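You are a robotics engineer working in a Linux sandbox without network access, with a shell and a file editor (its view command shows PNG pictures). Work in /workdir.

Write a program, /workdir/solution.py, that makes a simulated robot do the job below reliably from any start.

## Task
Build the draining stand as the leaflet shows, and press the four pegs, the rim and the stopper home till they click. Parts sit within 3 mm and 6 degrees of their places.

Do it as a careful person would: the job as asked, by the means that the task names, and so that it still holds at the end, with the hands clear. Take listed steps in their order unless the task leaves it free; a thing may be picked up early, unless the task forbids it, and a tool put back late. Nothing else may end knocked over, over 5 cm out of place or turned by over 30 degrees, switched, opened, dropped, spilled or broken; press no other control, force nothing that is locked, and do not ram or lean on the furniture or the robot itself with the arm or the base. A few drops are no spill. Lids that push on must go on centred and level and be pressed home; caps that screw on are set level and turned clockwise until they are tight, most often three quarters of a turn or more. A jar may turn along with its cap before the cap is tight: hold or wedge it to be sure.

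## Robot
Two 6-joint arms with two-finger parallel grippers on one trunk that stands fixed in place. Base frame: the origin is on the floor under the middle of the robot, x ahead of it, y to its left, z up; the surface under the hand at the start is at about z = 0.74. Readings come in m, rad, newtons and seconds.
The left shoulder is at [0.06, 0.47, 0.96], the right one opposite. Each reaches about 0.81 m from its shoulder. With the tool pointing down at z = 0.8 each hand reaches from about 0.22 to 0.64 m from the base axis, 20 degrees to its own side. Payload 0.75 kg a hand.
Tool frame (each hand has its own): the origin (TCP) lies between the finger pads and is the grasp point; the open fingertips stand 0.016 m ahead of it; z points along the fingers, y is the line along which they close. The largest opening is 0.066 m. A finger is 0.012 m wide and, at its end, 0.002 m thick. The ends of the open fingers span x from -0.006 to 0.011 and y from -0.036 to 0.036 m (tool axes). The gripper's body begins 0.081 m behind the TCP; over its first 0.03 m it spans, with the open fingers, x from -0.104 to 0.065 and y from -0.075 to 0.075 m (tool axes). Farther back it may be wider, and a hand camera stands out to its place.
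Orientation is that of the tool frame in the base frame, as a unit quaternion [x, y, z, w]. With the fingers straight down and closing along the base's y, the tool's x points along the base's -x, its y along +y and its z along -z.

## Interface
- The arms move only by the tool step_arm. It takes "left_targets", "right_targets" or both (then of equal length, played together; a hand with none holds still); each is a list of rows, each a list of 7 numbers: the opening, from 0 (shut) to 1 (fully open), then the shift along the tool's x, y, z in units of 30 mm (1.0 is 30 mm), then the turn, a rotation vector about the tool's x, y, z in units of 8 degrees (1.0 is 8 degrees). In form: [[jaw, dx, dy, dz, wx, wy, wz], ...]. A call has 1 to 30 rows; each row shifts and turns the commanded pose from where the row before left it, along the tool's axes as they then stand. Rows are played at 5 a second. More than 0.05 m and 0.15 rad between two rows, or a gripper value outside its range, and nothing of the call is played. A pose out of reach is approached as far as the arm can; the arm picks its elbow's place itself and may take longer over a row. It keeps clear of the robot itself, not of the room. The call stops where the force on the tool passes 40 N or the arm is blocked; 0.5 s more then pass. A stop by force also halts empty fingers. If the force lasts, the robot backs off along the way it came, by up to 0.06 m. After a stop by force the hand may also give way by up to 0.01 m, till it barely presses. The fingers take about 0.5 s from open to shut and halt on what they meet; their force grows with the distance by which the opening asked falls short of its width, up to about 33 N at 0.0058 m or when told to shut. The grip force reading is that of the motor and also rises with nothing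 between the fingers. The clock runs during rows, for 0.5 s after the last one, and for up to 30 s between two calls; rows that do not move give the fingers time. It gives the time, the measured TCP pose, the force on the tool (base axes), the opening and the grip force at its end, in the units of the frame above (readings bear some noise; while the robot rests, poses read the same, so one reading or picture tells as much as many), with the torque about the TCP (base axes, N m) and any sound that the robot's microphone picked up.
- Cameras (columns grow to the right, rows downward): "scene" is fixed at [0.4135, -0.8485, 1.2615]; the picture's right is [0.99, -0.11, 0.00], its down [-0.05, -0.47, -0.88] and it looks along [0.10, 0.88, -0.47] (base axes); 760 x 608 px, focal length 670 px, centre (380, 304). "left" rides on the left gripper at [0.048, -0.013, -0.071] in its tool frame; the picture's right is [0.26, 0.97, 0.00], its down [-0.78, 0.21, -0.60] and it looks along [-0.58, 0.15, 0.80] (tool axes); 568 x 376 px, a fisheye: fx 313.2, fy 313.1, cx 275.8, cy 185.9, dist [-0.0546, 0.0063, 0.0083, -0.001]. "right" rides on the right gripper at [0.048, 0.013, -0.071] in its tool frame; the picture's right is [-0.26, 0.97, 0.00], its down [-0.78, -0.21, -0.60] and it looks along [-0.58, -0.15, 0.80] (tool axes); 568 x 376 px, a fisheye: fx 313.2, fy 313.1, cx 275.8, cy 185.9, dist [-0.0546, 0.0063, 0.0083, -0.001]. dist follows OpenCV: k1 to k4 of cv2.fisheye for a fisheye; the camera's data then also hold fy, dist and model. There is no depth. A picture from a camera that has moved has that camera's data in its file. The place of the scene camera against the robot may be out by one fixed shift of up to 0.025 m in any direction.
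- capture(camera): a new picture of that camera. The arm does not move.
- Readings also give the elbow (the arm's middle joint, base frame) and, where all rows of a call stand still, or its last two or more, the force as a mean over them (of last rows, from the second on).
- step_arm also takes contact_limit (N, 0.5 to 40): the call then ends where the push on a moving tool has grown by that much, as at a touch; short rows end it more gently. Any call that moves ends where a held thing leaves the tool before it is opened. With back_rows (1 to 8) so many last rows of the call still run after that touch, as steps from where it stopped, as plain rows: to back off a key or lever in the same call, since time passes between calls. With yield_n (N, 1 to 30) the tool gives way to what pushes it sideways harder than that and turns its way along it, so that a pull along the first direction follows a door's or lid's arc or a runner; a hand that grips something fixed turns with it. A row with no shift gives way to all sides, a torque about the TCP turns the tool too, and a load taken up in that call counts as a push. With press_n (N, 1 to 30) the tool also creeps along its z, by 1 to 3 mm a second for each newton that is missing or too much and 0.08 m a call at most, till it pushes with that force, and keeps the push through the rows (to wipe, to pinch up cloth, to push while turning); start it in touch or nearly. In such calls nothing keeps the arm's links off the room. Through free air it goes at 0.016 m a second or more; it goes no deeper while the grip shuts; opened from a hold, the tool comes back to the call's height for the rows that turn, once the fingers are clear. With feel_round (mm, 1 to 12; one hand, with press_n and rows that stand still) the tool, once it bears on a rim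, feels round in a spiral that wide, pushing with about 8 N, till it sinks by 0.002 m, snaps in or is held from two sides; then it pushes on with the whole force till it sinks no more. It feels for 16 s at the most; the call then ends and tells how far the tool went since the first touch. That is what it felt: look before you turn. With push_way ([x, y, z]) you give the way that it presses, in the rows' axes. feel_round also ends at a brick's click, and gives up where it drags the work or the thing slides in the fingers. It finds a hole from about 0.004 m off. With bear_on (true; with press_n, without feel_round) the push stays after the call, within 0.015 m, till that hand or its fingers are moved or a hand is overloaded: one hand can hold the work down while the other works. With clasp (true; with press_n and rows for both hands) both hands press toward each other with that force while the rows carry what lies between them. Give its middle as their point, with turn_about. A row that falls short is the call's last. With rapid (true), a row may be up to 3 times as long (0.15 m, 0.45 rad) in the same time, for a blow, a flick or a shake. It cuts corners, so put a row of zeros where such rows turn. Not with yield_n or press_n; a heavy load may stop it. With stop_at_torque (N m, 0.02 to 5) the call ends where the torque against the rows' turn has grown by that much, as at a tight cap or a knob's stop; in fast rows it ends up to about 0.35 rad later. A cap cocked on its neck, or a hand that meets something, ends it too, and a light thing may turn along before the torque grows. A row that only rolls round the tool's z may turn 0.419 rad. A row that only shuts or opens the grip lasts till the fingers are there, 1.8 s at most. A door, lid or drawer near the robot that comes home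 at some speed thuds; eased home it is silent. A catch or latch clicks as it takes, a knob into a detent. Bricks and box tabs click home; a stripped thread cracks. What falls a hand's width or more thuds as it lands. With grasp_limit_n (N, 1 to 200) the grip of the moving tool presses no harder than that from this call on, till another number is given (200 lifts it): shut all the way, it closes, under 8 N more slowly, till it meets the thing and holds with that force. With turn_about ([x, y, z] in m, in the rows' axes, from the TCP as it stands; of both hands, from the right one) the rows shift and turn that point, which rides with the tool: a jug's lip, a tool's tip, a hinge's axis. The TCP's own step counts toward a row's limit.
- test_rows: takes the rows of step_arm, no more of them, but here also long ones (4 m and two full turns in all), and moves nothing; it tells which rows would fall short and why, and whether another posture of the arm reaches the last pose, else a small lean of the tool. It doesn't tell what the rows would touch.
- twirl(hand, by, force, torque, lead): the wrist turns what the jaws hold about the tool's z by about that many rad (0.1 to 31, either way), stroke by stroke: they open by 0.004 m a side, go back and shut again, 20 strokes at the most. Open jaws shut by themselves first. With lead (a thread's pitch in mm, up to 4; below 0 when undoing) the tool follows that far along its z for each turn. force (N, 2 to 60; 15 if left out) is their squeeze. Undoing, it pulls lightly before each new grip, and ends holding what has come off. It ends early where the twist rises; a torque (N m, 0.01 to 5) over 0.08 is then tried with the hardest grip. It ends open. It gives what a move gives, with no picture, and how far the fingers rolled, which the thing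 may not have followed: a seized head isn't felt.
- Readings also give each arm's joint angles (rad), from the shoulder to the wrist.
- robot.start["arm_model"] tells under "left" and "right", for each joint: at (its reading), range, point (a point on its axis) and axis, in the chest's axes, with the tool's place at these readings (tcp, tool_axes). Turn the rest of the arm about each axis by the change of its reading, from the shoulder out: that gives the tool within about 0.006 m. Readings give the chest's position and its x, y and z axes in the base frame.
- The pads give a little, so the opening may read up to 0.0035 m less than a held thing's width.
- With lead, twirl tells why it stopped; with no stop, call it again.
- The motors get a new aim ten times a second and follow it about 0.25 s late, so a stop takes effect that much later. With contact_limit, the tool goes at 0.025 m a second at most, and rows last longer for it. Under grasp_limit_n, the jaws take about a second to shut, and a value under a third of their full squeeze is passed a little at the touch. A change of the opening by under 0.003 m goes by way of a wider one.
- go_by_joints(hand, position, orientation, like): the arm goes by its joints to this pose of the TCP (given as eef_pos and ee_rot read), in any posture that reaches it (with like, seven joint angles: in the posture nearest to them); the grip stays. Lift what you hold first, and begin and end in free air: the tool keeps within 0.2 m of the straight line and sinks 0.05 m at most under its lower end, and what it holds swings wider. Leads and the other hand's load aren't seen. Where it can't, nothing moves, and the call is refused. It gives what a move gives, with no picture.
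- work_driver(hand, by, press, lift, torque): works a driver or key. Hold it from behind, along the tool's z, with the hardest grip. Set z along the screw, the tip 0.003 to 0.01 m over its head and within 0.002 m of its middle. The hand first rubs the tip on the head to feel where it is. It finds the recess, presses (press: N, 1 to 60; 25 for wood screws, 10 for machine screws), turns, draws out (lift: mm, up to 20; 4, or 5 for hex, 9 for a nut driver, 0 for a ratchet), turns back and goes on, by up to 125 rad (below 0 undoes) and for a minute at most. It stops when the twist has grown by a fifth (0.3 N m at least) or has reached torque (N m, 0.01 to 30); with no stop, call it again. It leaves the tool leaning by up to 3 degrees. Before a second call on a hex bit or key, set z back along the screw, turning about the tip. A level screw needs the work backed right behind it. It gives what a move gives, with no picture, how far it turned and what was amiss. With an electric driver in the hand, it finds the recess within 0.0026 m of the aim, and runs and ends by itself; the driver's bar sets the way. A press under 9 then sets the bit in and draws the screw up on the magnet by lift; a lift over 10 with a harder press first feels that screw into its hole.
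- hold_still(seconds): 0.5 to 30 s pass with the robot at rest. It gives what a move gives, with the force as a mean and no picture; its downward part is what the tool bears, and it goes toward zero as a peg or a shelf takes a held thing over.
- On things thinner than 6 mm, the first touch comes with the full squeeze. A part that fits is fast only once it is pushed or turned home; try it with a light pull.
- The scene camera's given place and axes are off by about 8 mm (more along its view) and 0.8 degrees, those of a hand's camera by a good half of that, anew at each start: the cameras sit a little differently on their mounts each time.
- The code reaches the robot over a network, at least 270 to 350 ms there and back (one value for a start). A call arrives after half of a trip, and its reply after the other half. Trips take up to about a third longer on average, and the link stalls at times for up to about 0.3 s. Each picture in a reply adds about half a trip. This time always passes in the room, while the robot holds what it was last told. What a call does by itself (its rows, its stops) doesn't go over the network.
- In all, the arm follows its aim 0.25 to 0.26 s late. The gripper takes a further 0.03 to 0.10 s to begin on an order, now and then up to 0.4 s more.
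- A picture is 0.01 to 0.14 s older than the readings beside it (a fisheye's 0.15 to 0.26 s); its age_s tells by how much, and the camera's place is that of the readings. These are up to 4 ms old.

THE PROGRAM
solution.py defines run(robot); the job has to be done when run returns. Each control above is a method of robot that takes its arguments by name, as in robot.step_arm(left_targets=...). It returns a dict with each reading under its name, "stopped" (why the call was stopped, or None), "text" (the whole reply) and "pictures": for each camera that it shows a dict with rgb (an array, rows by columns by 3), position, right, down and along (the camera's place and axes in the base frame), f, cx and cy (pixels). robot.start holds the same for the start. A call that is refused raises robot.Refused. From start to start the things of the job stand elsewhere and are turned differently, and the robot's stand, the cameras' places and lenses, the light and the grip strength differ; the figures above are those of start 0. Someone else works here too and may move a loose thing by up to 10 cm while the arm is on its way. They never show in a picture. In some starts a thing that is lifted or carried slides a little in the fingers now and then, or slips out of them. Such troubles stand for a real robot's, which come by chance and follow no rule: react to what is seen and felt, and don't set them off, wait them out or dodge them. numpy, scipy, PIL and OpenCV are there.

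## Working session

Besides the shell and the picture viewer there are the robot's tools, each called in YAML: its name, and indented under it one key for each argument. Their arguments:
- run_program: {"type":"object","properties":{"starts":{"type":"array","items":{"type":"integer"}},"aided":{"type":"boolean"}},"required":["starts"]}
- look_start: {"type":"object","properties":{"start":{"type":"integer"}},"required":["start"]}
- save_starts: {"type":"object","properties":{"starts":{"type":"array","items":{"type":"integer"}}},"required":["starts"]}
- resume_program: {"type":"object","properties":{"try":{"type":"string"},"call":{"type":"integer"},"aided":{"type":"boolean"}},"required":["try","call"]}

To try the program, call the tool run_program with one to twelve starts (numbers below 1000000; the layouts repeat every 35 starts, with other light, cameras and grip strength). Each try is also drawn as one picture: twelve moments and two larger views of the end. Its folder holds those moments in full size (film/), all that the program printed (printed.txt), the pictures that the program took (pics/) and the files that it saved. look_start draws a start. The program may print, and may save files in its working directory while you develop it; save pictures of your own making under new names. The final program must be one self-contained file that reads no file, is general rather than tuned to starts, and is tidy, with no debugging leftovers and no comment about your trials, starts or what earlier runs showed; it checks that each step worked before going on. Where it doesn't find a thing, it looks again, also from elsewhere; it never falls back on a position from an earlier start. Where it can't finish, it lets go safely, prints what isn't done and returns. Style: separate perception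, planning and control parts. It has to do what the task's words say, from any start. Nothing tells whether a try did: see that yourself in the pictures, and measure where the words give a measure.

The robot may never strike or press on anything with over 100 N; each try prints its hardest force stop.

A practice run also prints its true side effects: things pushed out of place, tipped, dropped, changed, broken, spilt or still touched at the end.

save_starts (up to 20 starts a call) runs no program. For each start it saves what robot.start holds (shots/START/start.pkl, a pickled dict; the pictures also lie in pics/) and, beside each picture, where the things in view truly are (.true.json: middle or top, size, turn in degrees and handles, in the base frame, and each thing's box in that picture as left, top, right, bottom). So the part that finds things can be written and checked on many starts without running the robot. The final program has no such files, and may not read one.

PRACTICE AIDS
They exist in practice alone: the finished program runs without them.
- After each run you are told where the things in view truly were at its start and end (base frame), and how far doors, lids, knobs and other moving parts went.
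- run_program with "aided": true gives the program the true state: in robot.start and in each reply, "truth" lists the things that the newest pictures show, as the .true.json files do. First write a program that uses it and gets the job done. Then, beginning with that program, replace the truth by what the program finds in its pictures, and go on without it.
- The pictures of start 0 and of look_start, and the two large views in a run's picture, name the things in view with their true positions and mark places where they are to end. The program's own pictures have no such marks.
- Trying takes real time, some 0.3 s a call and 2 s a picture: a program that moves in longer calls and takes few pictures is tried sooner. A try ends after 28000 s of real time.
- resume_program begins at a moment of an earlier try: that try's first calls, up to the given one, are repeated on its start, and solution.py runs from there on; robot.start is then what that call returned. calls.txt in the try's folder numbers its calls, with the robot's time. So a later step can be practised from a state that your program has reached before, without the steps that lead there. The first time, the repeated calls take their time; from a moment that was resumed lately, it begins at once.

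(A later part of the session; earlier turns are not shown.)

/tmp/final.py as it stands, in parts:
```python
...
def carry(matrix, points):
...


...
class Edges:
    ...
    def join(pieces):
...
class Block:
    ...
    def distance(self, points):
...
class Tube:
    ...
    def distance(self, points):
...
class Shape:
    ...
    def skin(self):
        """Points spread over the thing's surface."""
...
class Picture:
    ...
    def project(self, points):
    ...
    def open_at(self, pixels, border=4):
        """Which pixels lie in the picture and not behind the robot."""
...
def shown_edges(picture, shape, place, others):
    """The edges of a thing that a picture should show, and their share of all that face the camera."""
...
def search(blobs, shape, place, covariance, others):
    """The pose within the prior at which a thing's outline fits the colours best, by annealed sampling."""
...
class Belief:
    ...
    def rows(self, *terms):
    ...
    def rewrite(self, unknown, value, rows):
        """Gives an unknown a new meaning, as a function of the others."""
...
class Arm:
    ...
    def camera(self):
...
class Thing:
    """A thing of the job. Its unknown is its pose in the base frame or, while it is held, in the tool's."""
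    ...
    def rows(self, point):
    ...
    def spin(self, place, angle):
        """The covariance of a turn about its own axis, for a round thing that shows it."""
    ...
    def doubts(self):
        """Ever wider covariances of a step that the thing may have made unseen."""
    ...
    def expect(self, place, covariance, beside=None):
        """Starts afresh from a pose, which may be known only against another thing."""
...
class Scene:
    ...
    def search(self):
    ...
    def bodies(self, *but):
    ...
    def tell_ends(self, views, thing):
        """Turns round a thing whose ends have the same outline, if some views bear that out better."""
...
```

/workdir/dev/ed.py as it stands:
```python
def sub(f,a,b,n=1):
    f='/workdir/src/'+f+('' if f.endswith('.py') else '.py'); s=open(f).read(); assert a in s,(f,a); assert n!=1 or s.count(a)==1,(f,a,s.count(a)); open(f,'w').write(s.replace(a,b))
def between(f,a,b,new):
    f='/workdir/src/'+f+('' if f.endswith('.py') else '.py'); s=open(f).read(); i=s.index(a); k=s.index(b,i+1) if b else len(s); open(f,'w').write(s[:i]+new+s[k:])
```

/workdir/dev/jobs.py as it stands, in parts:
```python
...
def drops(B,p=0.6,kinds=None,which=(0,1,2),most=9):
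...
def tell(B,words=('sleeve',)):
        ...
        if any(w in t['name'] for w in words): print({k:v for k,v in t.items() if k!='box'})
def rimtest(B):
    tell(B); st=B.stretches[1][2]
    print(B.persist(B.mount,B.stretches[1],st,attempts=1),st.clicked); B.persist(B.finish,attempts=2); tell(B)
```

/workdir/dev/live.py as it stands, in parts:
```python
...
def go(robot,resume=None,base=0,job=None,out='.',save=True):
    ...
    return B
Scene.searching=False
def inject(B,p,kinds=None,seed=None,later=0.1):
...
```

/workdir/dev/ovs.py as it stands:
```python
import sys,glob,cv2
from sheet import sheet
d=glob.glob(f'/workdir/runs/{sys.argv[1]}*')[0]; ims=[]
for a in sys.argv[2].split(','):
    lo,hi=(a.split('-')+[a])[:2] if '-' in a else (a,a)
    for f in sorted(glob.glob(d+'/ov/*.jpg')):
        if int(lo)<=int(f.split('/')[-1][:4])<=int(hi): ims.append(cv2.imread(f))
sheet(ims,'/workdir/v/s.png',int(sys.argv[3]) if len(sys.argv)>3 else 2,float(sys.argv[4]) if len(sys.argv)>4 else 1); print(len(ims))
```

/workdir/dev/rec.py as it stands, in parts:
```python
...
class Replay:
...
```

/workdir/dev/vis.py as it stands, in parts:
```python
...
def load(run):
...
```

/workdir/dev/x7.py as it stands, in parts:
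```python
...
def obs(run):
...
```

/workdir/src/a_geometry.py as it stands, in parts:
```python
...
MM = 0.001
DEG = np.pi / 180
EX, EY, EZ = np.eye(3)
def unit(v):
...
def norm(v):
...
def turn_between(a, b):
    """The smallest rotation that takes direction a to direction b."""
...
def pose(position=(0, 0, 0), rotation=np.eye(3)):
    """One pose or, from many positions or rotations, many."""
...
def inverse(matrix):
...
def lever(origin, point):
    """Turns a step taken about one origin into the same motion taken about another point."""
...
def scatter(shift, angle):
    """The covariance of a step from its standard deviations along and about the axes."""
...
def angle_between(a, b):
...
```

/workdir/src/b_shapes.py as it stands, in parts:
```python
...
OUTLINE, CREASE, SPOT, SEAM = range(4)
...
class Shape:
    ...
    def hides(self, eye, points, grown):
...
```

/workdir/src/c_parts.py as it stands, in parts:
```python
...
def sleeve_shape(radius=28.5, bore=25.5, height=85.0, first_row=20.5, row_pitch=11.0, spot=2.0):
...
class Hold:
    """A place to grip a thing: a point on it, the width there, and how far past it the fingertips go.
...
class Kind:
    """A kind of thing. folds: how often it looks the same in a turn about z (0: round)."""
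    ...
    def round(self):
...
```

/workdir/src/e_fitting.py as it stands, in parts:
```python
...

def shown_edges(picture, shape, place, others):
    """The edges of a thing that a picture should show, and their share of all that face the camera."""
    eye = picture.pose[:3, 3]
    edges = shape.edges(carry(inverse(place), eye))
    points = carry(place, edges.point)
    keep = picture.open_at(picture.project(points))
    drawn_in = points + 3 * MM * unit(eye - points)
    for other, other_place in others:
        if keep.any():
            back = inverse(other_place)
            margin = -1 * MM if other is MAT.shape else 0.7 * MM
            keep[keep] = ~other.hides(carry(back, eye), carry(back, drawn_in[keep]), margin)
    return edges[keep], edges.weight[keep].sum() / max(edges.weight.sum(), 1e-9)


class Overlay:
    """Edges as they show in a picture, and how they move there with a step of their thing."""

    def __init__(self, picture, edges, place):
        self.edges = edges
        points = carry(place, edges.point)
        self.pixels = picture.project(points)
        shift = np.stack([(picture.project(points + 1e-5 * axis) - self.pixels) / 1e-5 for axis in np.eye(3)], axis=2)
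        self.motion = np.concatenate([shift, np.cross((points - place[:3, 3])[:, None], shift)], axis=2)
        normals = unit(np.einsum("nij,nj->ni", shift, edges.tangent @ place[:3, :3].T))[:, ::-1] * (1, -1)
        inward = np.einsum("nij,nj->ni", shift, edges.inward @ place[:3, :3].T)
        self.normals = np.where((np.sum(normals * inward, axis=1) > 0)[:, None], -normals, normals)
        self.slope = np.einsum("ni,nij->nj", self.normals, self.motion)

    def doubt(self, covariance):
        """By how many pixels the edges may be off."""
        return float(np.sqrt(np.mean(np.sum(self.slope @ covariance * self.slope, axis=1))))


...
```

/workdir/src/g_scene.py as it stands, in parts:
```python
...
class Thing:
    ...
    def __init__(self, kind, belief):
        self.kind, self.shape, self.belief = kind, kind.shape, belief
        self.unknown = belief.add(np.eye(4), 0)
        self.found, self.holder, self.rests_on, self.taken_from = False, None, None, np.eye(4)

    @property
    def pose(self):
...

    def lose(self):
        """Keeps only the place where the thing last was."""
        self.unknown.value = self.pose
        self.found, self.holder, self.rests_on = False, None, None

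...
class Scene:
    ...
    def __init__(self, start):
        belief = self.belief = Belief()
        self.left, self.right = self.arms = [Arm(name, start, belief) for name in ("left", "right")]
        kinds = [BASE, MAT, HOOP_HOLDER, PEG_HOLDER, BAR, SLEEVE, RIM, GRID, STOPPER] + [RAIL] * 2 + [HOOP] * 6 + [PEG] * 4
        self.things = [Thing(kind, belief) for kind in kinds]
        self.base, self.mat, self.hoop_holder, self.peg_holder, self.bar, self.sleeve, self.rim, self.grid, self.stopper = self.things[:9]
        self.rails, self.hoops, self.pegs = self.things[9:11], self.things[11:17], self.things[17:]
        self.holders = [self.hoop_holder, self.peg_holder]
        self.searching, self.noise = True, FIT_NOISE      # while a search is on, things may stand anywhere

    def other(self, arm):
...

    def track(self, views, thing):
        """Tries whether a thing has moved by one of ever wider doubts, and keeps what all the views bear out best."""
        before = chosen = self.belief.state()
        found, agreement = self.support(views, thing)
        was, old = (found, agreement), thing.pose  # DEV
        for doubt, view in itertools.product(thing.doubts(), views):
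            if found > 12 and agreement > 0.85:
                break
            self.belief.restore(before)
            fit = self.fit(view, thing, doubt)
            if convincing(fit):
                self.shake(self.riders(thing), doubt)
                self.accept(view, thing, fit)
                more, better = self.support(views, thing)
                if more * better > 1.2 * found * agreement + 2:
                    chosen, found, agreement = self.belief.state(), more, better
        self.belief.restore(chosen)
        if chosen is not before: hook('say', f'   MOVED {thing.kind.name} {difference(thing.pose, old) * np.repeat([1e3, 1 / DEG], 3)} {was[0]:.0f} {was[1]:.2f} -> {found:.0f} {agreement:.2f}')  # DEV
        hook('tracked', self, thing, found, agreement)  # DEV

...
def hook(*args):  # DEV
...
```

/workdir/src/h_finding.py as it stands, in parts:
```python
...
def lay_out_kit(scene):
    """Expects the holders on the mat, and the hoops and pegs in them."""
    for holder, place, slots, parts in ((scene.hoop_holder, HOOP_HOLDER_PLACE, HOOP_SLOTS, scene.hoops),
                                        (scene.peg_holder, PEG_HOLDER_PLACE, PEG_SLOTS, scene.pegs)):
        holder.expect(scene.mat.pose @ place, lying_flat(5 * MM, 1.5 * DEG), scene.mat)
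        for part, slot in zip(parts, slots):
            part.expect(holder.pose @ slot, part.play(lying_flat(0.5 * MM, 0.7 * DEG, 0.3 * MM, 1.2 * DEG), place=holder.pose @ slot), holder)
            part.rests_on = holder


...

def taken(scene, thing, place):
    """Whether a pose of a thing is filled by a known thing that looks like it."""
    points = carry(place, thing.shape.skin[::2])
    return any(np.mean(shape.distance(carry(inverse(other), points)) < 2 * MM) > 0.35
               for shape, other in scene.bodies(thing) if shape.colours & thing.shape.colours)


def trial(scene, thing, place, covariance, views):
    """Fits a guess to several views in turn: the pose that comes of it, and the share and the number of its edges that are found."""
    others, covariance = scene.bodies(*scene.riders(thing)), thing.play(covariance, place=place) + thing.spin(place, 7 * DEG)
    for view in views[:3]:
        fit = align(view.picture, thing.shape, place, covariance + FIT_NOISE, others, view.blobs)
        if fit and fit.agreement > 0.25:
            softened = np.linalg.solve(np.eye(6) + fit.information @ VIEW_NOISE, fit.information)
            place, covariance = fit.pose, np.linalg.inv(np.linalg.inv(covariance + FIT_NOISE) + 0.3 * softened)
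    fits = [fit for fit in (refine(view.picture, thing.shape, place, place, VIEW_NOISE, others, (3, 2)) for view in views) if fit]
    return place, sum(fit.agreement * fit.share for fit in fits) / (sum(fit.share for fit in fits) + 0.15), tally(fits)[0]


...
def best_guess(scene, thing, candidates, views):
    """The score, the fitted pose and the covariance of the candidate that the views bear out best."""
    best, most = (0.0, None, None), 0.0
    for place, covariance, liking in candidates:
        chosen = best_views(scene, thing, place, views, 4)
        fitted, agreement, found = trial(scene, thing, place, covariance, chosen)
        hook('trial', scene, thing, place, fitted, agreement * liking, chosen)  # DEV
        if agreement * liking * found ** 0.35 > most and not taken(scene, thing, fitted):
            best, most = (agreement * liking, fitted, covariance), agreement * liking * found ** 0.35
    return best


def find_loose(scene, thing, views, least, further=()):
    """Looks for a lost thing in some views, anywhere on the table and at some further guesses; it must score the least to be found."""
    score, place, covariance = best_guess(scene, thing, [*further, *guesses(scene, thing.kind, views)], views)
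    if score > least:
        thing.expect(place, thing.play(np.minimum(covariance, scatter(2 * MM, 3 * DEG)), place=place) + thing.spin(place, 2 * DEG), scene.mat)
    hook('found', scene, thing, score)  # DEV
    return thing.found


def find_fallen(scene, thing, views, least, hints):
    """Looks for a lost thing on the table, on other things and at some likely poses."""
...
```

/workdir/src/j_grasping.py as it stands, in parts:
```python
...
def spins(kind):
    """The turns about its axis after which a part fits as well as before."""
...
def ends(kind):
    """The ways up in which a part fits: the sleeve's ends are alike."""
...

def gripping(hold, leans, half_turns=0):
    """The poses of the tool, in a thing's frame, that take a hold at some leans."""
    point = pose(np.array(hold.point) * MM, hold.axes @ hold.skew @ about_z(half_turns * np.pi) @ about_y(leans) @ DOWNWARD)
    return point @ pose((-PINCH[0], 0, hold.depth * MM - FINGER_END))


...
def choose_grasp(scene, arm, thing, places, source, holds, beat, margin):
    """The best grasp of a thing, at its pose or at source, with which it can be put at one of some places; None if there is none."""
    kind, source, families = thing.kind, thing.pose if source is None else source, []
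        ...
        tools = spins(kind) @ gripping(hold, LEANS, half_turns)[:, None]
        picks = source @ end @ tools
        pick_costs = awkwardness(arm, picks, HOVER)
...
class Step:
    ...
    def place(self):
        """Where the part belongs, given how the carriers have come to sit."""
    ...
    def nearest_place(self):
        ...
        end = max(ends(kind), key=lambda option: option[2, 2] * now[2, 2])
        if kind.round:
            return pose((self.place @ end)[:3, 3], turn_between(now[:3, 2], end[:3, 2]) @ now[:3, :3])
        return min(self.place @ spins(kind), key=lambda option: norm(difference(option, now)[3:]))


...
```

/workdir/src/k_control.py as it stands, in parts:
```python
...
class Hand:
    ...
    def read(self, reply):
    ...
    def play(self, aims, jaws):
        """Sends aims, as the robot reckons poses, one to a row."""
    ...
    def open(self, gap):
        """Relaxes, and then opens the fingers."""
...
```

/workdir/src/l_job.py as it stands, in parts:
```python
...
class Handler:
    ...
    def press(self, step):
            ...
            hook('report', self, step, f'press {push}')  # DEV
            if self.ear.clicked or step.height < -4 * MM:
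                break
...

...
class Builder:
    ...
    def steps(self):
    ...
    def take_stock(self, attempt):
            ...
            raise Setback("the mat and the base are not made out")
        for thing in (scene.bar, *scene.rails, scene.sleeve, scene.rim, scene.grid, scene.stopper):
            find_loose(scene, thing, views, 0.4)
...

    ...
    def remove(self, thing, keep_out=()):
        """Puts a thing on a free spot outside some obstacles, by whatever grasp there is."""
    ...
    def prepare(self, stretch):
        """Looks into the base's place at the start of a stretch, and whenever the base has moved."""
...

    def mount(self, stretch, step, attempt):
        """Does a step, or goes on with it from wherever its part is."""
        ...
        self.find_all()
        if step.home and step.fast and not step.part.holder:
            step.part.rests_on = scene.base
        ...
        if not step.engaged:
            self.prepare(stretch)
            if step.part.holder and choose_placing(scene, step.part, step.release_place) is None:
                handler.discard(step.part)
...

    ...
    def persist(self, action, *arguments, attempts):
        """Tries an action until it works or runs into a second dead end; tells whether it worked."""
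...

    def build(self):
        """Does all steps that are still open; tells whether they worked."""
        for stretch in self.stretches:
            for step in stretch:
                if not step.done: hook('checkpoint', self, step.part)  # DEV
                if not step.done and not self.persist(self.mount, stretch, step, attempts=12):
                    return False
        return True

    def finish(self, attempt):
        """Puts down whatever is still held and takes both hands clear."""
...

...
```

View /workdir/v/s.png

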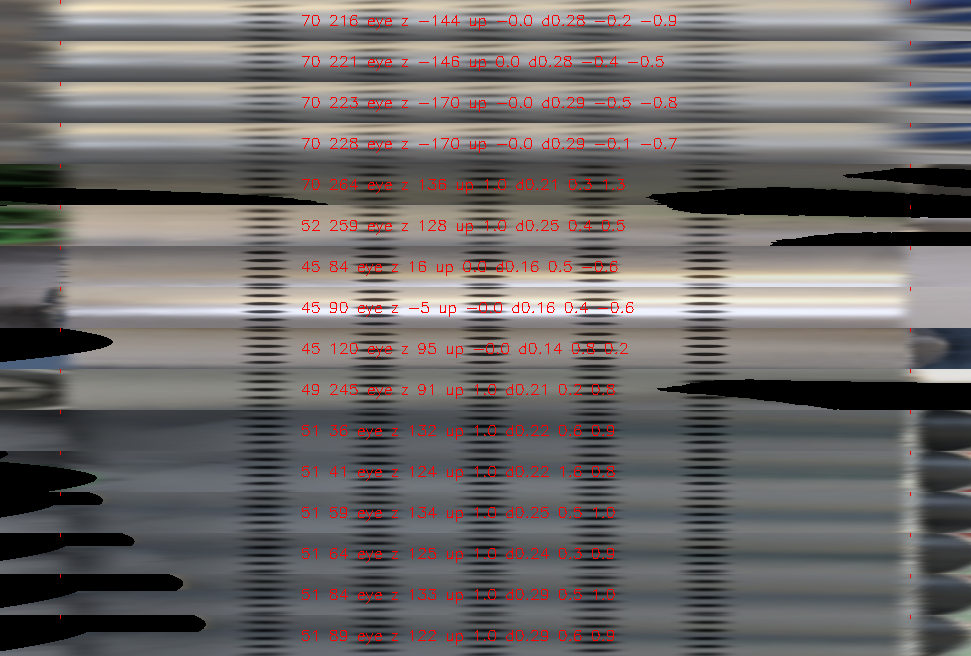

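```bash
cd /workdir/dev; cut -c1-150 ../runs/016_start51/say.txt; cat > x10.py <<'E'
from x7 import *
for run in ('012_start70','015_start45','013_start69'):
    last=None
    for o in obs(run):
        t=o['things'][5]
        if t[1]:
            k=(tuple(np.round(t[2][:3,2],1)),t[3],t[4])
            if k!=last: print(run,o['n'],np.round(carry(t[2],SLEEVE.shape.middle)*1e3),k)
            last=k
E
python x10.py | cut -c1-200 | sed 's/np.float64//g'; python - <<'E'
import cv2,json,numpy as np
ims=[]
for s in (0,10,12,18,24,34):
    im=cv2.imread(f'/workdir/shots/{s}/pics/000_scene.png'); j=json.load(open(f'/workdir/shots/{s}/pics/000_scene.true.json')); L=j if isinstance(j,list) else next(v for v in j.values() if isinstance(v,list))
    b=next(t for t in L if 'cutlery' in t['name'])['box']; c=((b[0]+b[2])/2,(b[1]+b[3])/2)
    ims.append(cv2.resize(cv2.getRectSubPix(im,(220,160),c),None,fx=2,fy=2))
cv2.imwrite('/workdir/v/s.png',np.vstack([np.hstack(ims[:3]),np.hstack(ims[3:])]))
E
```

```text
139  grip rim right cost 0.4 (0, 0, 12) lean 30 gap 66
143    settle [-0.17 -0.11 -0.15]
144    gripped 56.7 of 57.6
146    held 0.72 gap 56.7
147    watch 0.08 -> 0.61
150    over ['base', 'rim']: miss 1.74 h 23.1 tilt 0.3 r0.64 l0.74 F [-4.7 -3.  -0.8] gap 56.7
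151    settle [0.89 0.54 0.69]
152    settle [ 0.97  0.9  -0.13]
153    settle [ 1.23 -0.32  1.57]
153    aligned: miss 1.27 h 12.1 tilt 0.1  F [ 0.8  1.3 -3.8] gap 56.7
154    pecked: miss 0.76 h 0.8 tilt 0.1  F [3.1 1.8 1.6] gap 56.7
155    press 3: miss 0.91 h 0.5 tilt 0.1  F [ 1.8  1.2 12.3] gap 56.7
156    press 7: miss 4.30 h -11.9 tilt 1.5  F [-0.2 -0.5 12.6] gap 56.5
159    MOVED rim [ 3.22  0.92 13.29  0.73 -1.13 -0.01] 8 0.06 -> 180 0.89
159    doubted: miss 1.03 h 0.9 tilt 0.1  F [ 1.9  0.9 -1.6] gap 56.0
163    left True False rel [104.82  44.28  85.08]: miss 1.01 h 0.8 tilt 0.1 r0.83 l0.92 
163 SETBACK the rim is not home
166 == checkpoint  real 91 cpu 4
012_start70 36 [ 504. -410.  768.] (((-0.1), (-1.0), (-0.0)), None, False)
012_start70 257 [ 498. -417.  803.] (((-0.2), (-1.0), (-0.0)), 'right', False)
012_start70 263 [535. -48. 827.] (((0.0), (0.0), (1.0)), 'right', False)
012_start70 271 [535. -51. 800.] (((-0.0), (0.0), (1.0)), None, False)
012_start70 274 [533. -52. 801.] (((0.0), (0.0), (1.0)), None, True)
015_start45 36 [ 441. -354.  768.] (((0.1), (-1.0), (0.0)), None, False)
015_start45 96 [ 440. -356.  768.] (((0.2), (-1.0), (0.0)), None, False)
015_start45 101 [ 440. -356.  802.] (((0.2), (-1.0), (0.0)), 'right', False)
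015_start45 118 [ 446. -218.  780.] (((0.0), (-1.0), (-0.0)), None, False)
015_start45 125 [ 445. -218.  815.] (((-0.0), (-1.0), (0.0)), 'right', False)
015_start45 130 [524.   3. 832.] (((-0.0), (0.0), (1.0)), 'right', False)
015_start45 138 [524.   4. 801.] (((0.0), (0.0), (1.0)), None, False)
015_start45 142 [524.   4. 801.] (((0.0), (0.0), (1.0)), None, True)
013_start69 36 [ 318. -441.  768.] (((-0.1), (-1.0), (0.0)), None, False)
013_start69 451 [ 320. -440.  802.] (((-0.1), (-1.0), (-0.0)), 'right', False)
```

View /workdir/v/s.png

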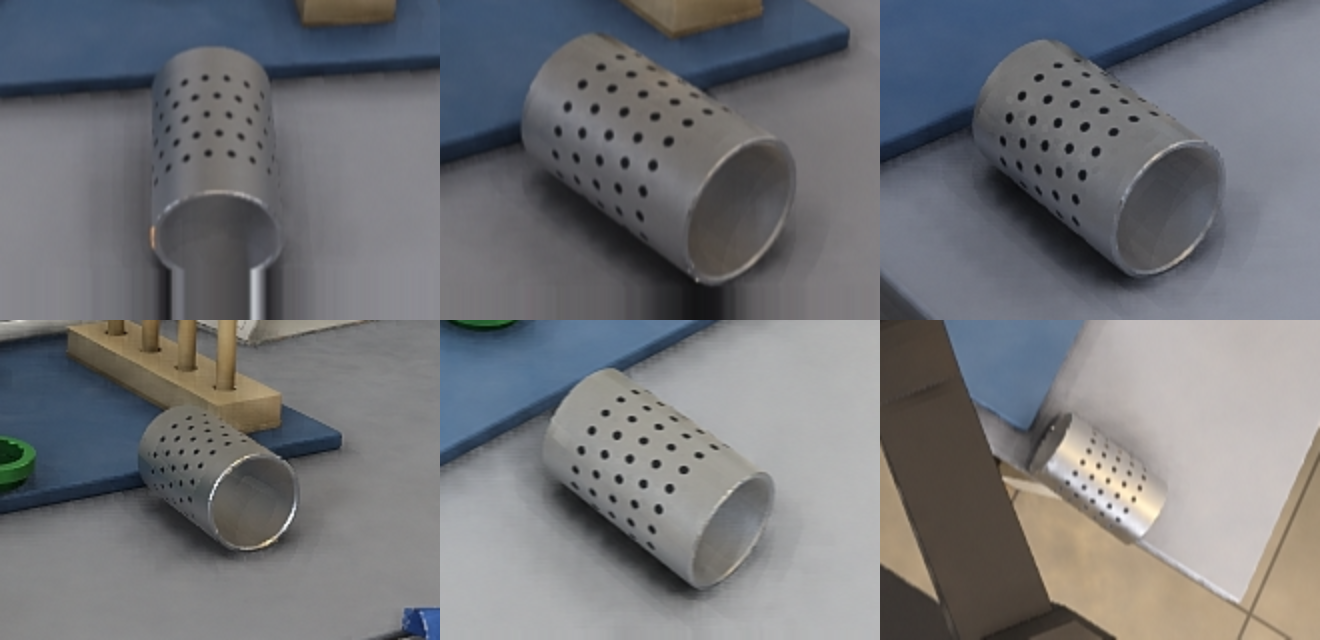

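```bash
cd /workdir/dev; python - <<'E'
import glob,re,collections
res=collections.defaultdict(list)
for f in sorted(glob.glob('../runs/01[0-5]*/say.txt')):
    kind=None; cur=[]; heard=False
    for l in open(f):
        m=re.search(r'== checkpoint (.*) real',l)
        if m: kind=m.group(1)
        if 'heard snap' in l: heard=True
        m=re.search(r'(pecked|press \d+): miss (\S+) h (\S+) .*F \[(.*)\]',l)
        if m and kind in('rim','stopper','peg'):
            if m.group(1)=='pecked': cur=[]
            cur.append(f"{m.group(1).replace('press ','p').replace('pecked','k')}{'*' if heard else ''}:{m.group(3)}/{float(m.group(4).split()[2]):.0f}"); heard=False
        if re.search('left (True|False)|doubted',l) and cur: res[kind].append(f[12:19].replace('start','')+' '+' '.join(cur)+(' late*' if heard else '')); cur=[]; heard=False
for k,v in res.items():
    print(k); print('\n'.join('  '+x for x in v))
E
grep -n "ends(\|SLEEVE" ../src/*.py | cut -c1-210
```

```text
rim
  70 k:2.9/-0 p3*:1.2/12
  78 k*:1.3/-2 p3:1.0/13
  52 k*:1.2/0 p3:0.7/18
  77 k:1.9/-1 p3*:0.6/10
  40 k:1.5/2 p3*:0.6/13
  45 k:2.2/-0 p3*:0.9/8
  46 k*:1.6/-0 p3:0.9/14
  49 k:1.9/-2 p3*:0.2/16
  51 k:1.2/-1 p3:0.3/11 p7:-3.8/19 p11:-4.8/22
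  51 k:1.3/0 p3:0.3/9 p7:-10.6/11 p3:0.6/10 p7:-8.9/13
stopper
  70 k:9.9/2 p3*:0.7/16
  78 k:8.3/0 p3*:-0.2/14
  52 k:7.1/2 p3*:0.5/14
  40 k:6.7/1 p3*:0.6/14
  45 k:4.8/-0 p3*:0.7/12
  46 k:7.2/0 p3*:-0.1/9
  49 k:8.0/1 p3*:0.4/10
  51 k:9.7/3 p3*:-0.9/13
peg
  70 k:15.2/1 p3*:4.0/15
  70 k*:12.9/-2 p3:3.5/10
  70 k:14.3/2 p3*:3.3/12
  70 k:13.7/3 p3*:3.8/13
  78 k:14.6/-0 p3*:3.7/13
  78 k:14.4/-2 p3*:2.9/12
  78 k:14.9/1 p3*:3.4/13
  78 k:13.4/-2 p3*:3.8/16
  52 k:11.5/-1 p3:4.4/12 p7*:-1.3/19
  52 k:10.9/1 p3:3.7/12 p7*:-3.9/16
  52 k:10.9/1 p3*:-0.2/9
  52 k:10.3/3 p3*:0.2/13
  45 k:10.0/1 p3*:0.3/12
  45 k:11.0/2 p3*:0.1/13
  45 k:11.1/0 p3:3.9/12 p7*:-1.0/19
  45 k:10.7/2 p3:3.0/12 p7*:-3.3/19
  46 k:11.0/2 p3*:0.2/11
  46 k:10.8/2 p3*:0.7/10
  46 k:10.9/3 p3*:0.2/13
  46 k:10.7/3 p3*:0.1/11
  49 k:11.1/2 p3*:-0.0/12
  49 k:11.1/1 p3:3.6/11 p7*:-7.6/17
  49 k:10.7/3 p3*:-0.5/9
  49 k:10.3/1 p3:3.3/14 p7*:-8.9/16
  51 k:10.9/0 p3*:-0.5/10
  51 k:10.7/2 p3:3.5/12 p7*:-16.2/12
  51 k:11.5/1 p3:3.3/12 p7*:-18.9/13
  51 k:10.8/2 p3:2.6/12 p7*:-3.2/17
../src/c_parts.py:181:SLEEVE = Kind("sleeve", sleeve_shape(), STEEL, 18, (UPRIGHT, ON_SIDE), (Hold((0, 0, 72), 57, 6), Hold((0, 0, 52), 57, 6, 0.3)), entry=14)
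../src/c_parts.py:212:GRID_SEAT = SLEEVE_SEAT = seat(*CUP, FLOOR)
../src/e_fitting.py:173:        fits.append(refine(picture, shape, start, place, covariance, others, (3, 3, 2, 2) if shape is SLEEVE.shape else (7, 4, 3, 2)))
../src/g_scene.py:265:        kinds = [BASE, MAT, HOOP_HOLDER, PEG_HOLDER, BAR, SLEEVE, RIM, GRID, STOPPER] + [RAIL] * 2 + [HOOP] * 6 + [PEG] * 4
../src/g_scene.py:372:                self.tell_ends(views, thing)
../src/g_scene.py:381:    def tell_ends(self, views, thing):
../src/h_finding.py:150:        floor = FloorMap(scene, views, 0.6 * height, kind is SLEEVE, unsure)
../src/h_finding.py:175:    shift, yaw = (9 * MM, 12 * DEG) if kind is SLEEVE else (4 * MM, 4 * DEG if shape.size > 0.06 else 12 * DEG)
../src/j_grasping.py:31:def ends(kind):
../src/j_grasping.py:33:    return [np.eye(4)] + [pose(EZ * kind.shape.high[2], UPTURNED)] * (kind is SLEEVE)
../src/j_grasping.py:106:    for end, hold, half_turns in itertools.product(ends(kind), holds, range(2 if kind is BASE else 1)):
../src/j_grasping.py:139:    options = np.concatenate([place @ spins(kind) @ end for end in ends(kind)])
../src/j_grasping.py:277:    kind, upright = thing.kind, max(end[2, 2] * thing.pose[2, 2] for end in ends(thing.kind))
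../src/j_grasping.py:326:    upturned = kind is SLEEVE and place[2, 2] < 0
../src/j_grasping.py:359:        lean = angle_between(place[:3, 2] * (np.sign(place[2, 2]) if kind is SLEEVE else 1), EZ)
../src/j_grasping.py:391:        end = max(ends(kind), key=lambda option: option[2, 2] * now[2, 2])
../src/j_grasping.py:416:    rails, sleeve, bar = steps(scene.rails, RAIL_SEATS), steps([scene.sleeve], [SLEEVE_SEAT]), steps([scene.bar], [BAR_SEAT])
```

```bash
cd /workdir/dev; python - <<'E'
from ed import *
sub('c_parts','''SLEEVE = Kind("sleeve", sleeve_shape(), STEEL, 18, (UPRIGHT, ON_SIDE), (Hold((0, 0, 72), 57, 6), Hold((0, 0, 52), 57, 6, 0.3)), entry=14)''',
'''SLEEVE = Kind("sleeve", sleeve_shape(), STEEL, 18, (UPRIGHT, ON_SIDE), (Hold((0, 0, 72), 57, 6), Hold((0, 0, 52), 57, 6, 0.3)),
              (Hold((0, 0, 13), 57, 6, 0.1), Hold((0, 0, 33), 57, 6, 0.3)), 14)''')
sub('g_scene','''        self.found, self.holder, self.rests_on, self.taken_from = False, None, None, np.eye(4)
''','''        self.found, self.holder, self.rests_on, self.taken_from = False, None, None, np.eye(4)
        self.toppled = False        # whether it has ever been found lying
''')
sub('g_scene','''    def lose(self):''','''    def turn_over(self):
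        """Swaps the ends of a thing whose outline is the same either way."""
        old, new = self.unknown.value, self.unknown.value @ pose(2 * self.shape.middle, UPTURNED)
        self.belief.rewrite(self.unknown, new, self.belief.rows((self.unknown, lever(old[:3, 3], new[:3, 3]))))

    def lose(self):''')
between('g_scene','    def tell_ends','    def track','''    def tell_ends(self, views, thing):
        """Turns over a thing whose ends have the same outline, if some views bear that out better."""
        def lead():
            return sum(2 * fit.found - fit.shown for view in views if (fit := self.fit(view, thing, thing.doubts()[0])))

        before = lead()
        thing.turn_over()
        if lead() < max(before, 10) + 3.5:
            thing.turn_over()
        else: hook('say', f'   TURNED ROUND {before}')  # DEV

    def taken(self, thing, place):
        """Whether a pose of a thing is filled by a known thing that looks like it."""
        points = carry(place, thing.shape.skin[::2])
        return any(np.mean(shape.distance(carry(inverse(other), points)) < 2 * MM) > 0.35
                   for shape, other in self.bodies(thing) if shape.colours & thing.shape.colours)

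''')
between('h_finding','def taken(','def trial(','')
sub('h_finding','not taken(scene, thing, fitted)','not scene.taken(thing, fitted)')
sub('h_finding','''    if score > least:
        thing.expect(place, thing.play(np.minimum(covariance, scatter(2 * MM, 3 * DEG)), place=place) + thing.spin(place, 2 * DEG), scene.mat)
''','''    if score > least:
        before = thing.pose
        thing.expect(place, thing.play(np.minimum(covariance, scatter(2 * MM, 3 * DEG)), place=place) + thing.spin(place, 2 * DEG), scene.mat)
        thing.toppled |= bool(abs(place[2, 2]) < 0.9)
        if thing.kind is SLEEVE and place[:3, 2] @ toppling_way(before, thing.middle) < 0:
            thing.turn_over()
''')
sub('h_finding','def find_loose(','''def toppling_way(before, middle):
    """Where the axis of a thing is likely to point after a fall from a pose: as it did, or else with its upper end ahead."""
    return before[:3, 2] + 0.5 * before[2, 2] * unit((middle - before[:3, 3]) * (1, 1, 0))


def find_loose(''')
sub('h_finding','''    """Expects the holders on the mat, and the hoops and pegs in them."""
''','''    """Expects the holders on the mat, and the hoops and pegs in them; the other parts have stood on the mat at first."""
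    for part in scene.loose_parts:
        part.unknown.value = scene.mat.pose
''')
sub('g_scene','''        self.holders = [self.hoop_holder, self.peg_holder]
''','''        self.holders = [self.hoop_holder, self.peg_holder]
        self.loose_parts = [self.bar, *self.rails, self.sleeve, self.rim, self.grid, self.stopper]
''')
sub('l_job','for thing in (scene.bar, *scene.rails, scene.sleeve, scene.rim, scene.grid, scene.stopper):','for thing in scene.loose_parts:')
between('j_grasping','def ends(kind):','def gripping(','')
sub('j_grasping','for end, hold, half_turns in itertools.product(ends(kind), holds, range(2 if kind is BASE else 1)):','for hold, half_turns in itertools.product(holds, range(2 if kind is BASE else 1)):')
sub('j_grasping','picks = source @ end @ tools','picks = source @ tools')
sub('j_grasping','options = np.concatenate([place @ spins(kind) @ end for end in ends(kind)])','options = place @ spins(kind)')
sub('j_grasping','kind, upright = thing.kind, max(end[2, 2] * thing.pose[2, 2] for end in ends(thing.kind))','kind, upright = thing.kind, thing.pose[2, 2]')
sub('j_grasping','''    upturned = kind is SLEEVE and place[2, 2] < 0
    return carry(place, np.array(kind.feet) * MM + upturned * kind.shape.high[2] * EZ)''','''    return carry(place, np.array(kind.feet) * MM)''')
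sub('j_grasping','''        lean = angle_between(place[:3, 2] * (np.sign(place[2, 2]) if kind is SLEEVE else 1), EZ)
        return np.linalg.norm(offsets[:, :2], axis=1).max(), offsets[:, 2].max(), lean''','''        return np.linalg.norm(offsets[:, :2], axis=1).max(), offsets[:, 2].max(), angle_between(place[:3, 2], EZ)''')
sub('j_grasping','''        end = max(ends(kind), key=lambda option: option[2, 2] * now[2, 2])
        if kind.round:
            return pose((self.place @ end)[:3, 3], turn_between(now[:3, 2], end[:3, 2]) @ now[:3, :3])''','''        if kind.round:
            return pose(self.place[:3, 3], turn_between(now[:3, 2], EZ) @ now[:3, :3])''')
sub('l_job','if self.ear.clicked or step.height < -4 * MM:','if self.ear.clicked or step.height < (-4 if step.presses else 1.5) * MM:')
sub('l_job','''    def mount(self, stretch, step, attempt):''','''    def turn_sleeve(self, rim_step):
        """The sleeve's ends look alike, but the rim clicks into one alone: takes the rim off and opens the sleeve's step again."""
        if rim_step.engaged and not rim_step.part.holder:
            self.remove(rim_step.part)
        self.scene.sleeve.turn_over()
        self.scene.sleeve.rests_on, rim_step.presses = None, 0
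        hook('say', 'TURN SLEEVE')  # DEV

    def mount(self, step, attempt):''')
sub('l_job','''        if step.home and step.fast and not step.part.holder:''','''        if step.part is scene.rim and scene.sleeve.toppled and step.presses >= 2 and not step.clicked:
            return self.turn_sleeve(step)
        if step.home and step.fast and not step.part.holder:''')
sub('l_job','''            self.prepare(stretch)
''','''            self.prepare(next(stretch for stretch in self.stretches if step in stretch))
''')
between('l_job','    def build(self):','    def finish(','''    def build(self):
        """Does the first open step until there is none; tells whether that worked."""
        for _ in range(len(self.steps()) + 8):
            step = next((step for step in self.steps() if not step.done), None)
            if step: hook('checkpoint', self, step.part)  # DEV
            if step is None or not self.persist(self.mount, step, attempts=12):
                return step is None
        return False

''')
s=open('jobs.py').read()
a=s.index('    try:\n'); b=s.index('    finally')
s=s[:a]+'''    try:
        skip=set()
        for _ in range(26):
            step=next((st for k in which for st in B.stretches[k] if not st.done and st not in skip and all(c.done for c in st.carriers)),None)
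            if step is None: break
            hook('checkpoint',B,step.part)
            if not B.persist(B.mount,step,attempts=most):
                hook('checkpoint',B,step.part); hook('say','GIVEN UP'); print('GIVEN UP',step.part.kind.name); skip.add(step)
                B.persist(B.finish,attempts=2)
                B.scene.things=[t for t in B.scene.things if t.found]
'''+s[b:]
s=s[:s.index('def rimtest')]+'''def rimtest(B):
    tell(B); B.scene.sleeve.turn_over(); B.scene.sleeve.toppled=True; B.stretches[1].pop(); drops(B,0,[],(1,)); tell(B)
'''
open('jobs.py','w').write(s)
s=open('live.py').read()
s=s.replace("Scene.searching=False","Scene.searching=False; Thing.toppled=False")
open('live.py','w').write(s)
E
grep -n "def unit" -A4 ../src/a_geometry.py; grep -n "taken\|ends(" *.py | cut -c1-140; python ovs.py 015_start51 239,429,237 3 1.0; python ovs.py 015_start45 332 1 1 >/dev/null; python ovs.py 015_start51 233,239,429 3 0.7
```

```text
21:def unit(v):
22-    v = np.asarray(v, float)
23-    return v / np.maximum(np.linalg.norm(v, axis=-1, keepdims=True), 1e-12)
24-
25-
e2.py:122:    for end, hold in itertools.product(ends(kind), holds or kind.holds):''','''    turns = spins(kind)
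e2.py:123:    for end, hold in itertools.product(ends(kind), holds or kind.holds + kind.fallen_holds * bool(source[2, 2] < 0.95)):''')
e4.py:122:def taken(scene, thing, place):
e4.py:130:sub('h_finding','''        if agreement * liking > best[0]:''','''        if agreement * liking > best[0] and not taken(scene, thi
e5.py:8:                self.tell_ends(views, thing)
e5.py:11:sub('g_scene','''    def track(self, views, thing):''','''    def tell_ends(self, views, thing):
e5.py:47:        if agreement * liking * found ** 0.35 > most and not taken(scene, thing, fitted):
e5.py:118:                              else find_fallen(scene, thing, views, least, [thing.pose, thing.taken_from, *hints])):
e6.py:14:    for end, hold, half_turns in itertools.product(ends(kind), holds, range(2 if kind is BASE else 1)):
e6.py:27:    kind, upright = thing.kind, max(end[2, 2] * thing.pose[2, 2] for end in ends(thing.kind))
q2.py:8:        if not k.startswith(('left','right','chest','time_s','taken')) and i and n!='capture': print(i+base,l[:200])
2
2
```

View /workdir/v/s.png

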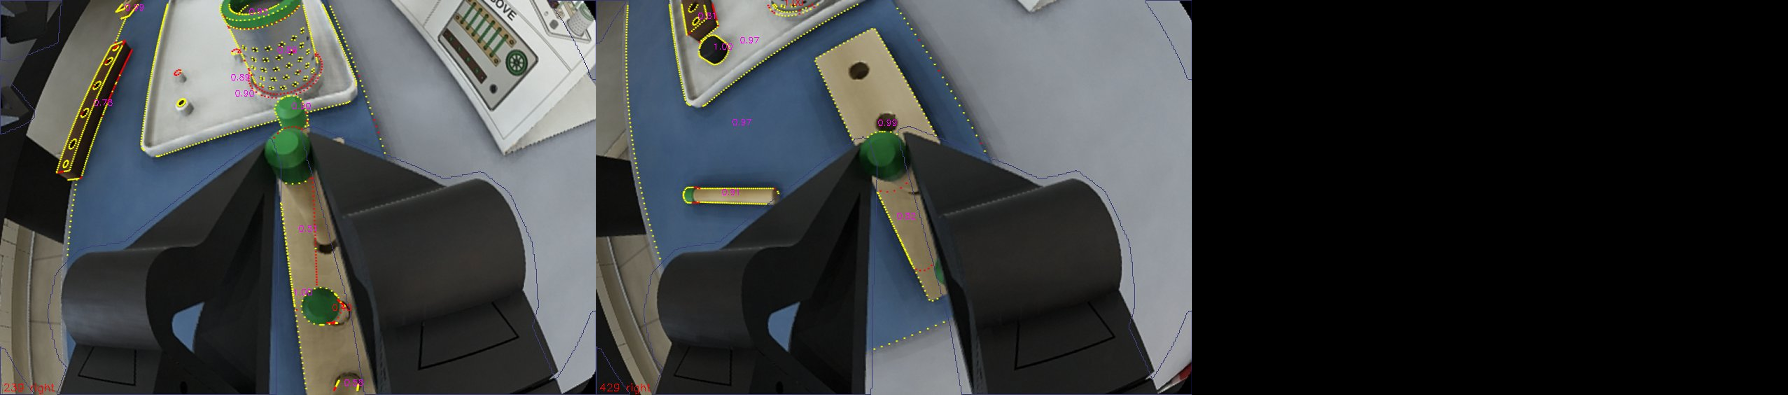

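```bash
cd /workdir/dev; python - <<'E'
from ed import *
between('e_fitting','def shown_edges(','class Overlay','''def shown_edges(picture, shape, place, others):
    """The edges of a thing that a picture should show, and their share of all that face the camera.

    An outline does not count where something of its own colour lies behind it.
    """
    eye = picture.pose[:3, 3]
    edges = shape.edges(carry(inverse(place), eye))
    points = carry(place, edges.point)
    keep, sights = picture.open_at(picture.project(points)), unit(points - eye)
    for other, other_place in others:
        if keep.any():
            back, alike = inverse(other_place), (edges.kind[keep] == OUTLINE) & np.isin(edges.colour[keep], list(other.colours))
            ends = points[keep] + np.where(alike, 0.5, -3 * MM)[:, None] * sights[keep]
            keep[keep] = ~other.hides(carry(back, eye), carry(back, ends), -1 * MM if other is MAT.shape else 0.9 * MM)
    return edges[keep], edges.weight[keep].sum() / max(edges.weight.sum(), 1e-9)


''')
E
sed -n 247,290p ../src/b_shapes.py; cat > rp.py <<'E'
"""rp.py RUN:CP:UPTO ...: replays logged replies from a checkpoint with the present code"""
from live import *
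import jobs,shutil
for a in sys.argv[1:]:
    run,cp,upto=a.split(':'); d=glob.glob(f'/workdir/runs/{run}*')[0]; R=rec.Replay(d+'/log.pkl',int(upto)); R.n=int(cp); out=f'/tmp/rp_{run}_{cp}'; shutil.rmtree(out,ignore_errors=True); os.makedirs(out)
    txt=open(d+'/say.txt').read(); first=re.search(rf'^{cp} == checkpoint (.*) real',txt,re.M).group(1) if (re:=__import__('re')) else 0
    def job(B):
        todo=[s for s in B.steps() if not s.done]; k=next(i for i,s in enumerate(todo) if s.part.kind.name==first)
        for s in todo[k:]: hook('checkpoint',B,s.part); B.persist(B.mount,s,attempts=9)
    go(R,resume=f'{d}/cp{int(cp):04d}.pkl',job=job,out=out,save=False); print('#',a); print(open(out+'/say.txt').read())
E
python rp.py 015_start51:228:240 015_start51:420:432 | cut -c1-160; grep -n "checkpoint" ../runs/015_start45/say.txt ../runs/015_start46/say.txt | cut -c1-90
```

```text
class Shape:
    """A thing in its own frame: the origin is in the middle of its foot, z is up."""

    def __init__(self, drawing, solids):
        self.drawing, self.solids = drawing, solids
        self.low, self.high = np.min([s.low for s in solids], axis=0), np.max([s.high for s in solids], axis=0)
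        self.middle, half = (self.low + self.high) / 2, (self.high - self.low) / 2
        self.size = norm(half)
        self.bounds = Block(*half[:2] / MM, self.low[2] / MM, self.high[2] / MM, *self.middle[:2] / MM)

    def edges(self, eye):
        """The edges that show from a point in the thing's frame."""
        found = Edges.join([piece for element in self.drawing for piece in element.edges(eye)])
        return found[~self.hides(eye, found.point + 1.5 * MM * unit(eye - found.point), -0.7 * MM)]

    def hides(self, eye, points, grown):
        hidden = np.zeros(len(points), bool)
        near = np.flatnonzero(self.bounds.cuts(eye, points, grown))
        if len(near):
            for solid in self.solids:
                hidden[near] |= solid.cuts(eye, points[near], grown)
        return hidden

    def distance(self, points):
        return np.min([solid.distance(points) for solid in self.solids], axis=0)

    def outward(self, points):
        return unit(np.stack([self.distance(points + 1e-4 * e) - self.distance(points - 1e-4 * e) for e in np.eye(3)], axis=1))

    @cached_property
    def skin(self):
        """Points spread over the thing's surface."""
        axes = [np.linspace(a, b, int((b - a) / (7 * MM)) + 2) for a, b in zip(self.low, self.high)]
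        points = np.array(list(itertools.product(*axes)))
        points = points[np.abs(self.distance(points)) < 4 * MM]
        for _ in range(2):
            points = points - self.outward(points) * self.distance(points)[:, None]
        return points

    @cached_property
    def colours(self):
        """Its colours; brown wood may pass for plain wood."""
        own = set(self.edges(np.ones(3)).colour)
        return own | {WOOD} if BROWN in own else own
replay diverged at 234 capture step_arm
# 015_start51:228:240
228 == checkpoint stopper real 0 cpu 0
228  aside peg to [385.66 -60.33 758.9 ] yaw 0
228  grip peg right cost 1.5 (0, 0, 91) lean 60 gap 31
233    settle [ 0.4  -1.13 45.64]
234 == checkpoint  real 2 cpu 2

replay diverged at 431 step_arm capture
# 015_start51:420:432
420 == checkpoint peg real 0 cpu 0
420  grip peg right cost 0.8 (0, 0, 91) lean 40 gap 31
426    settle [-0.26  0.56 -1.81]
427    gripped 13.0 of 13.8
429    held 0.78 gap 13.0
431 == checkpoint  real 1 cpu 1

../runs/015_start45/say.txt:9:34 == checkpoint grid real 163 cpu 25
../runs/015_start45/say.txt:30:78 == checkpoint sleeve real 370 cpu 34
../runs/015_start45/say.txt:61:139 == checkpoint rim real 672 cpu 52
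../runs/015_start45/say.txt:81:186 == checkpoint stopper real 805 cpu 64
../runs/015_start45/say.txt:101:230 == checkpoint peg bar real 919 cpu 77
../runs/015_start45/say.txt:122:275 == checkpoint peg real 1053 cpu 89
../runs/015_start45/say.txt:146:324 == checkpoint peg real 1203 cpu 100
../runs/015_start45/say.txt:185:405 == checkpoint peg real 1526 cpu 164
../runs/015_start45/say.txt:225:473 == checkpoint peg real 1799 cpu 181
../runs/015_start45/say.txt:244:513 == checkpoint  real 1996 cpu 196
../runs/015_start46/say.txt:11:68 == checkpoint grid real 280 cpu 40
../runs/015_start46/say.txt:31:103 == checkpoint sleeve real 471 cpu 48
../runs/015_start46/say.txt:51:139 == checkpoint rim real 633 cpu 63
../runs/015_start46/say.txt:68:160 == checkpoint stopper real 706 cpu 72
../runs/015_start46/say.txt:95:210 == checkpoint peg bar real 831 cpu 85
../runs/015_start46/say.txt:122:260 == checkpoint peg real 988 cpu 103
../runs/015_start46/say.txt:151:315 == checkpoint peg real 1180 cpu 122
../runs/015_start46/say.txt:179:379 == checkpoint peg real 1522 cpu 231
../runs/015_start46/say.txt:203:424 == checkpoint peg real 1723 cpu 246
../runs/015_start46/say.txt:231:582 == checkpoint  real 2228 cpu 295
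```

```bash
cd /workdir/dev; python rp.py 015_start45:324:334 015_start46:260:272 | cut -c1-160; sed -n '122,130p' ../runs/015_start46/say.txt | cut -c1-160; ls ../runs/014_start3*/cp*.pkl | xargs -n1 basename | tr '\n' ' '; grep -c . ../runs/014*/say.txt
```

```text
# 015_start45:324:334
324 == checkpoint peg real 0 cpu 0
324  grip peg right cost 1.6 (0, 0, 91) lean 50 gap 31
329    settle [-0.29  0.41 -0.61]
330    gripped 12.5 of 13.8
332    held 0.98 gap 12.5
334    watch 0.00 -> 0.81
334 == checkpoint  real 3 cpu 3

Setback: the peg slipped out of the fingers.
# 015_start46:260:272
260 == checkpoint peg real 0 cpu 0
260  grip peg right cost 1.3 (0, 0, 91) lean 45 gap 31
265    settle [-1.1  -0.09  1.56]
266    settle [-0.59 -0.28 -0.9 ]
267    gripped 12.5 of 13.8
269    held 0.91 gap 12.5
272 SETBACK the peg slipped out of the fingers
272 == checkpoint  real 2 cpu 2

260 == checkpoint peg real 988 cpu 103
260  grip peg right cost 1.3 (0, 0, 91) lean 45 gap 31
265    settle [-1.09 -0.09  1.54]
266    settle [-0.58 -0.28 -0.93]
267    gripped 12.5 of 13.8
269    MOVED peg [-19.65  18.44   2.1    7.93  -0.55   0.01] 14 0.25 -> 53 0.64
269    held 0.64 gap 12.5
270 INJECT drop of peg at row 10/45
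272 SETBACK the peg slipped out of the fingers
cp0034.pkl cp0136.pkl cp0183.pkl cp0207.pkl cp0240.pkl cp0034.pkl cp0106.pkl cp0157.pkl cp0204.pkl cp0229.pkl cp0247.pkl cp0309.pkl cp0331.pkl cp0416.pkl cp0034.pkl cp0152.pkl cp0198.pkl cp0225.pkl cp0034.pkl cp0071.pkl cp0093.pkl ../runs/014_start36/say.txt:116
../runs/014_start37/say.txt:228
../runs/014_start38/say.txt:101
../runs/014_start39/say.txt:58
```

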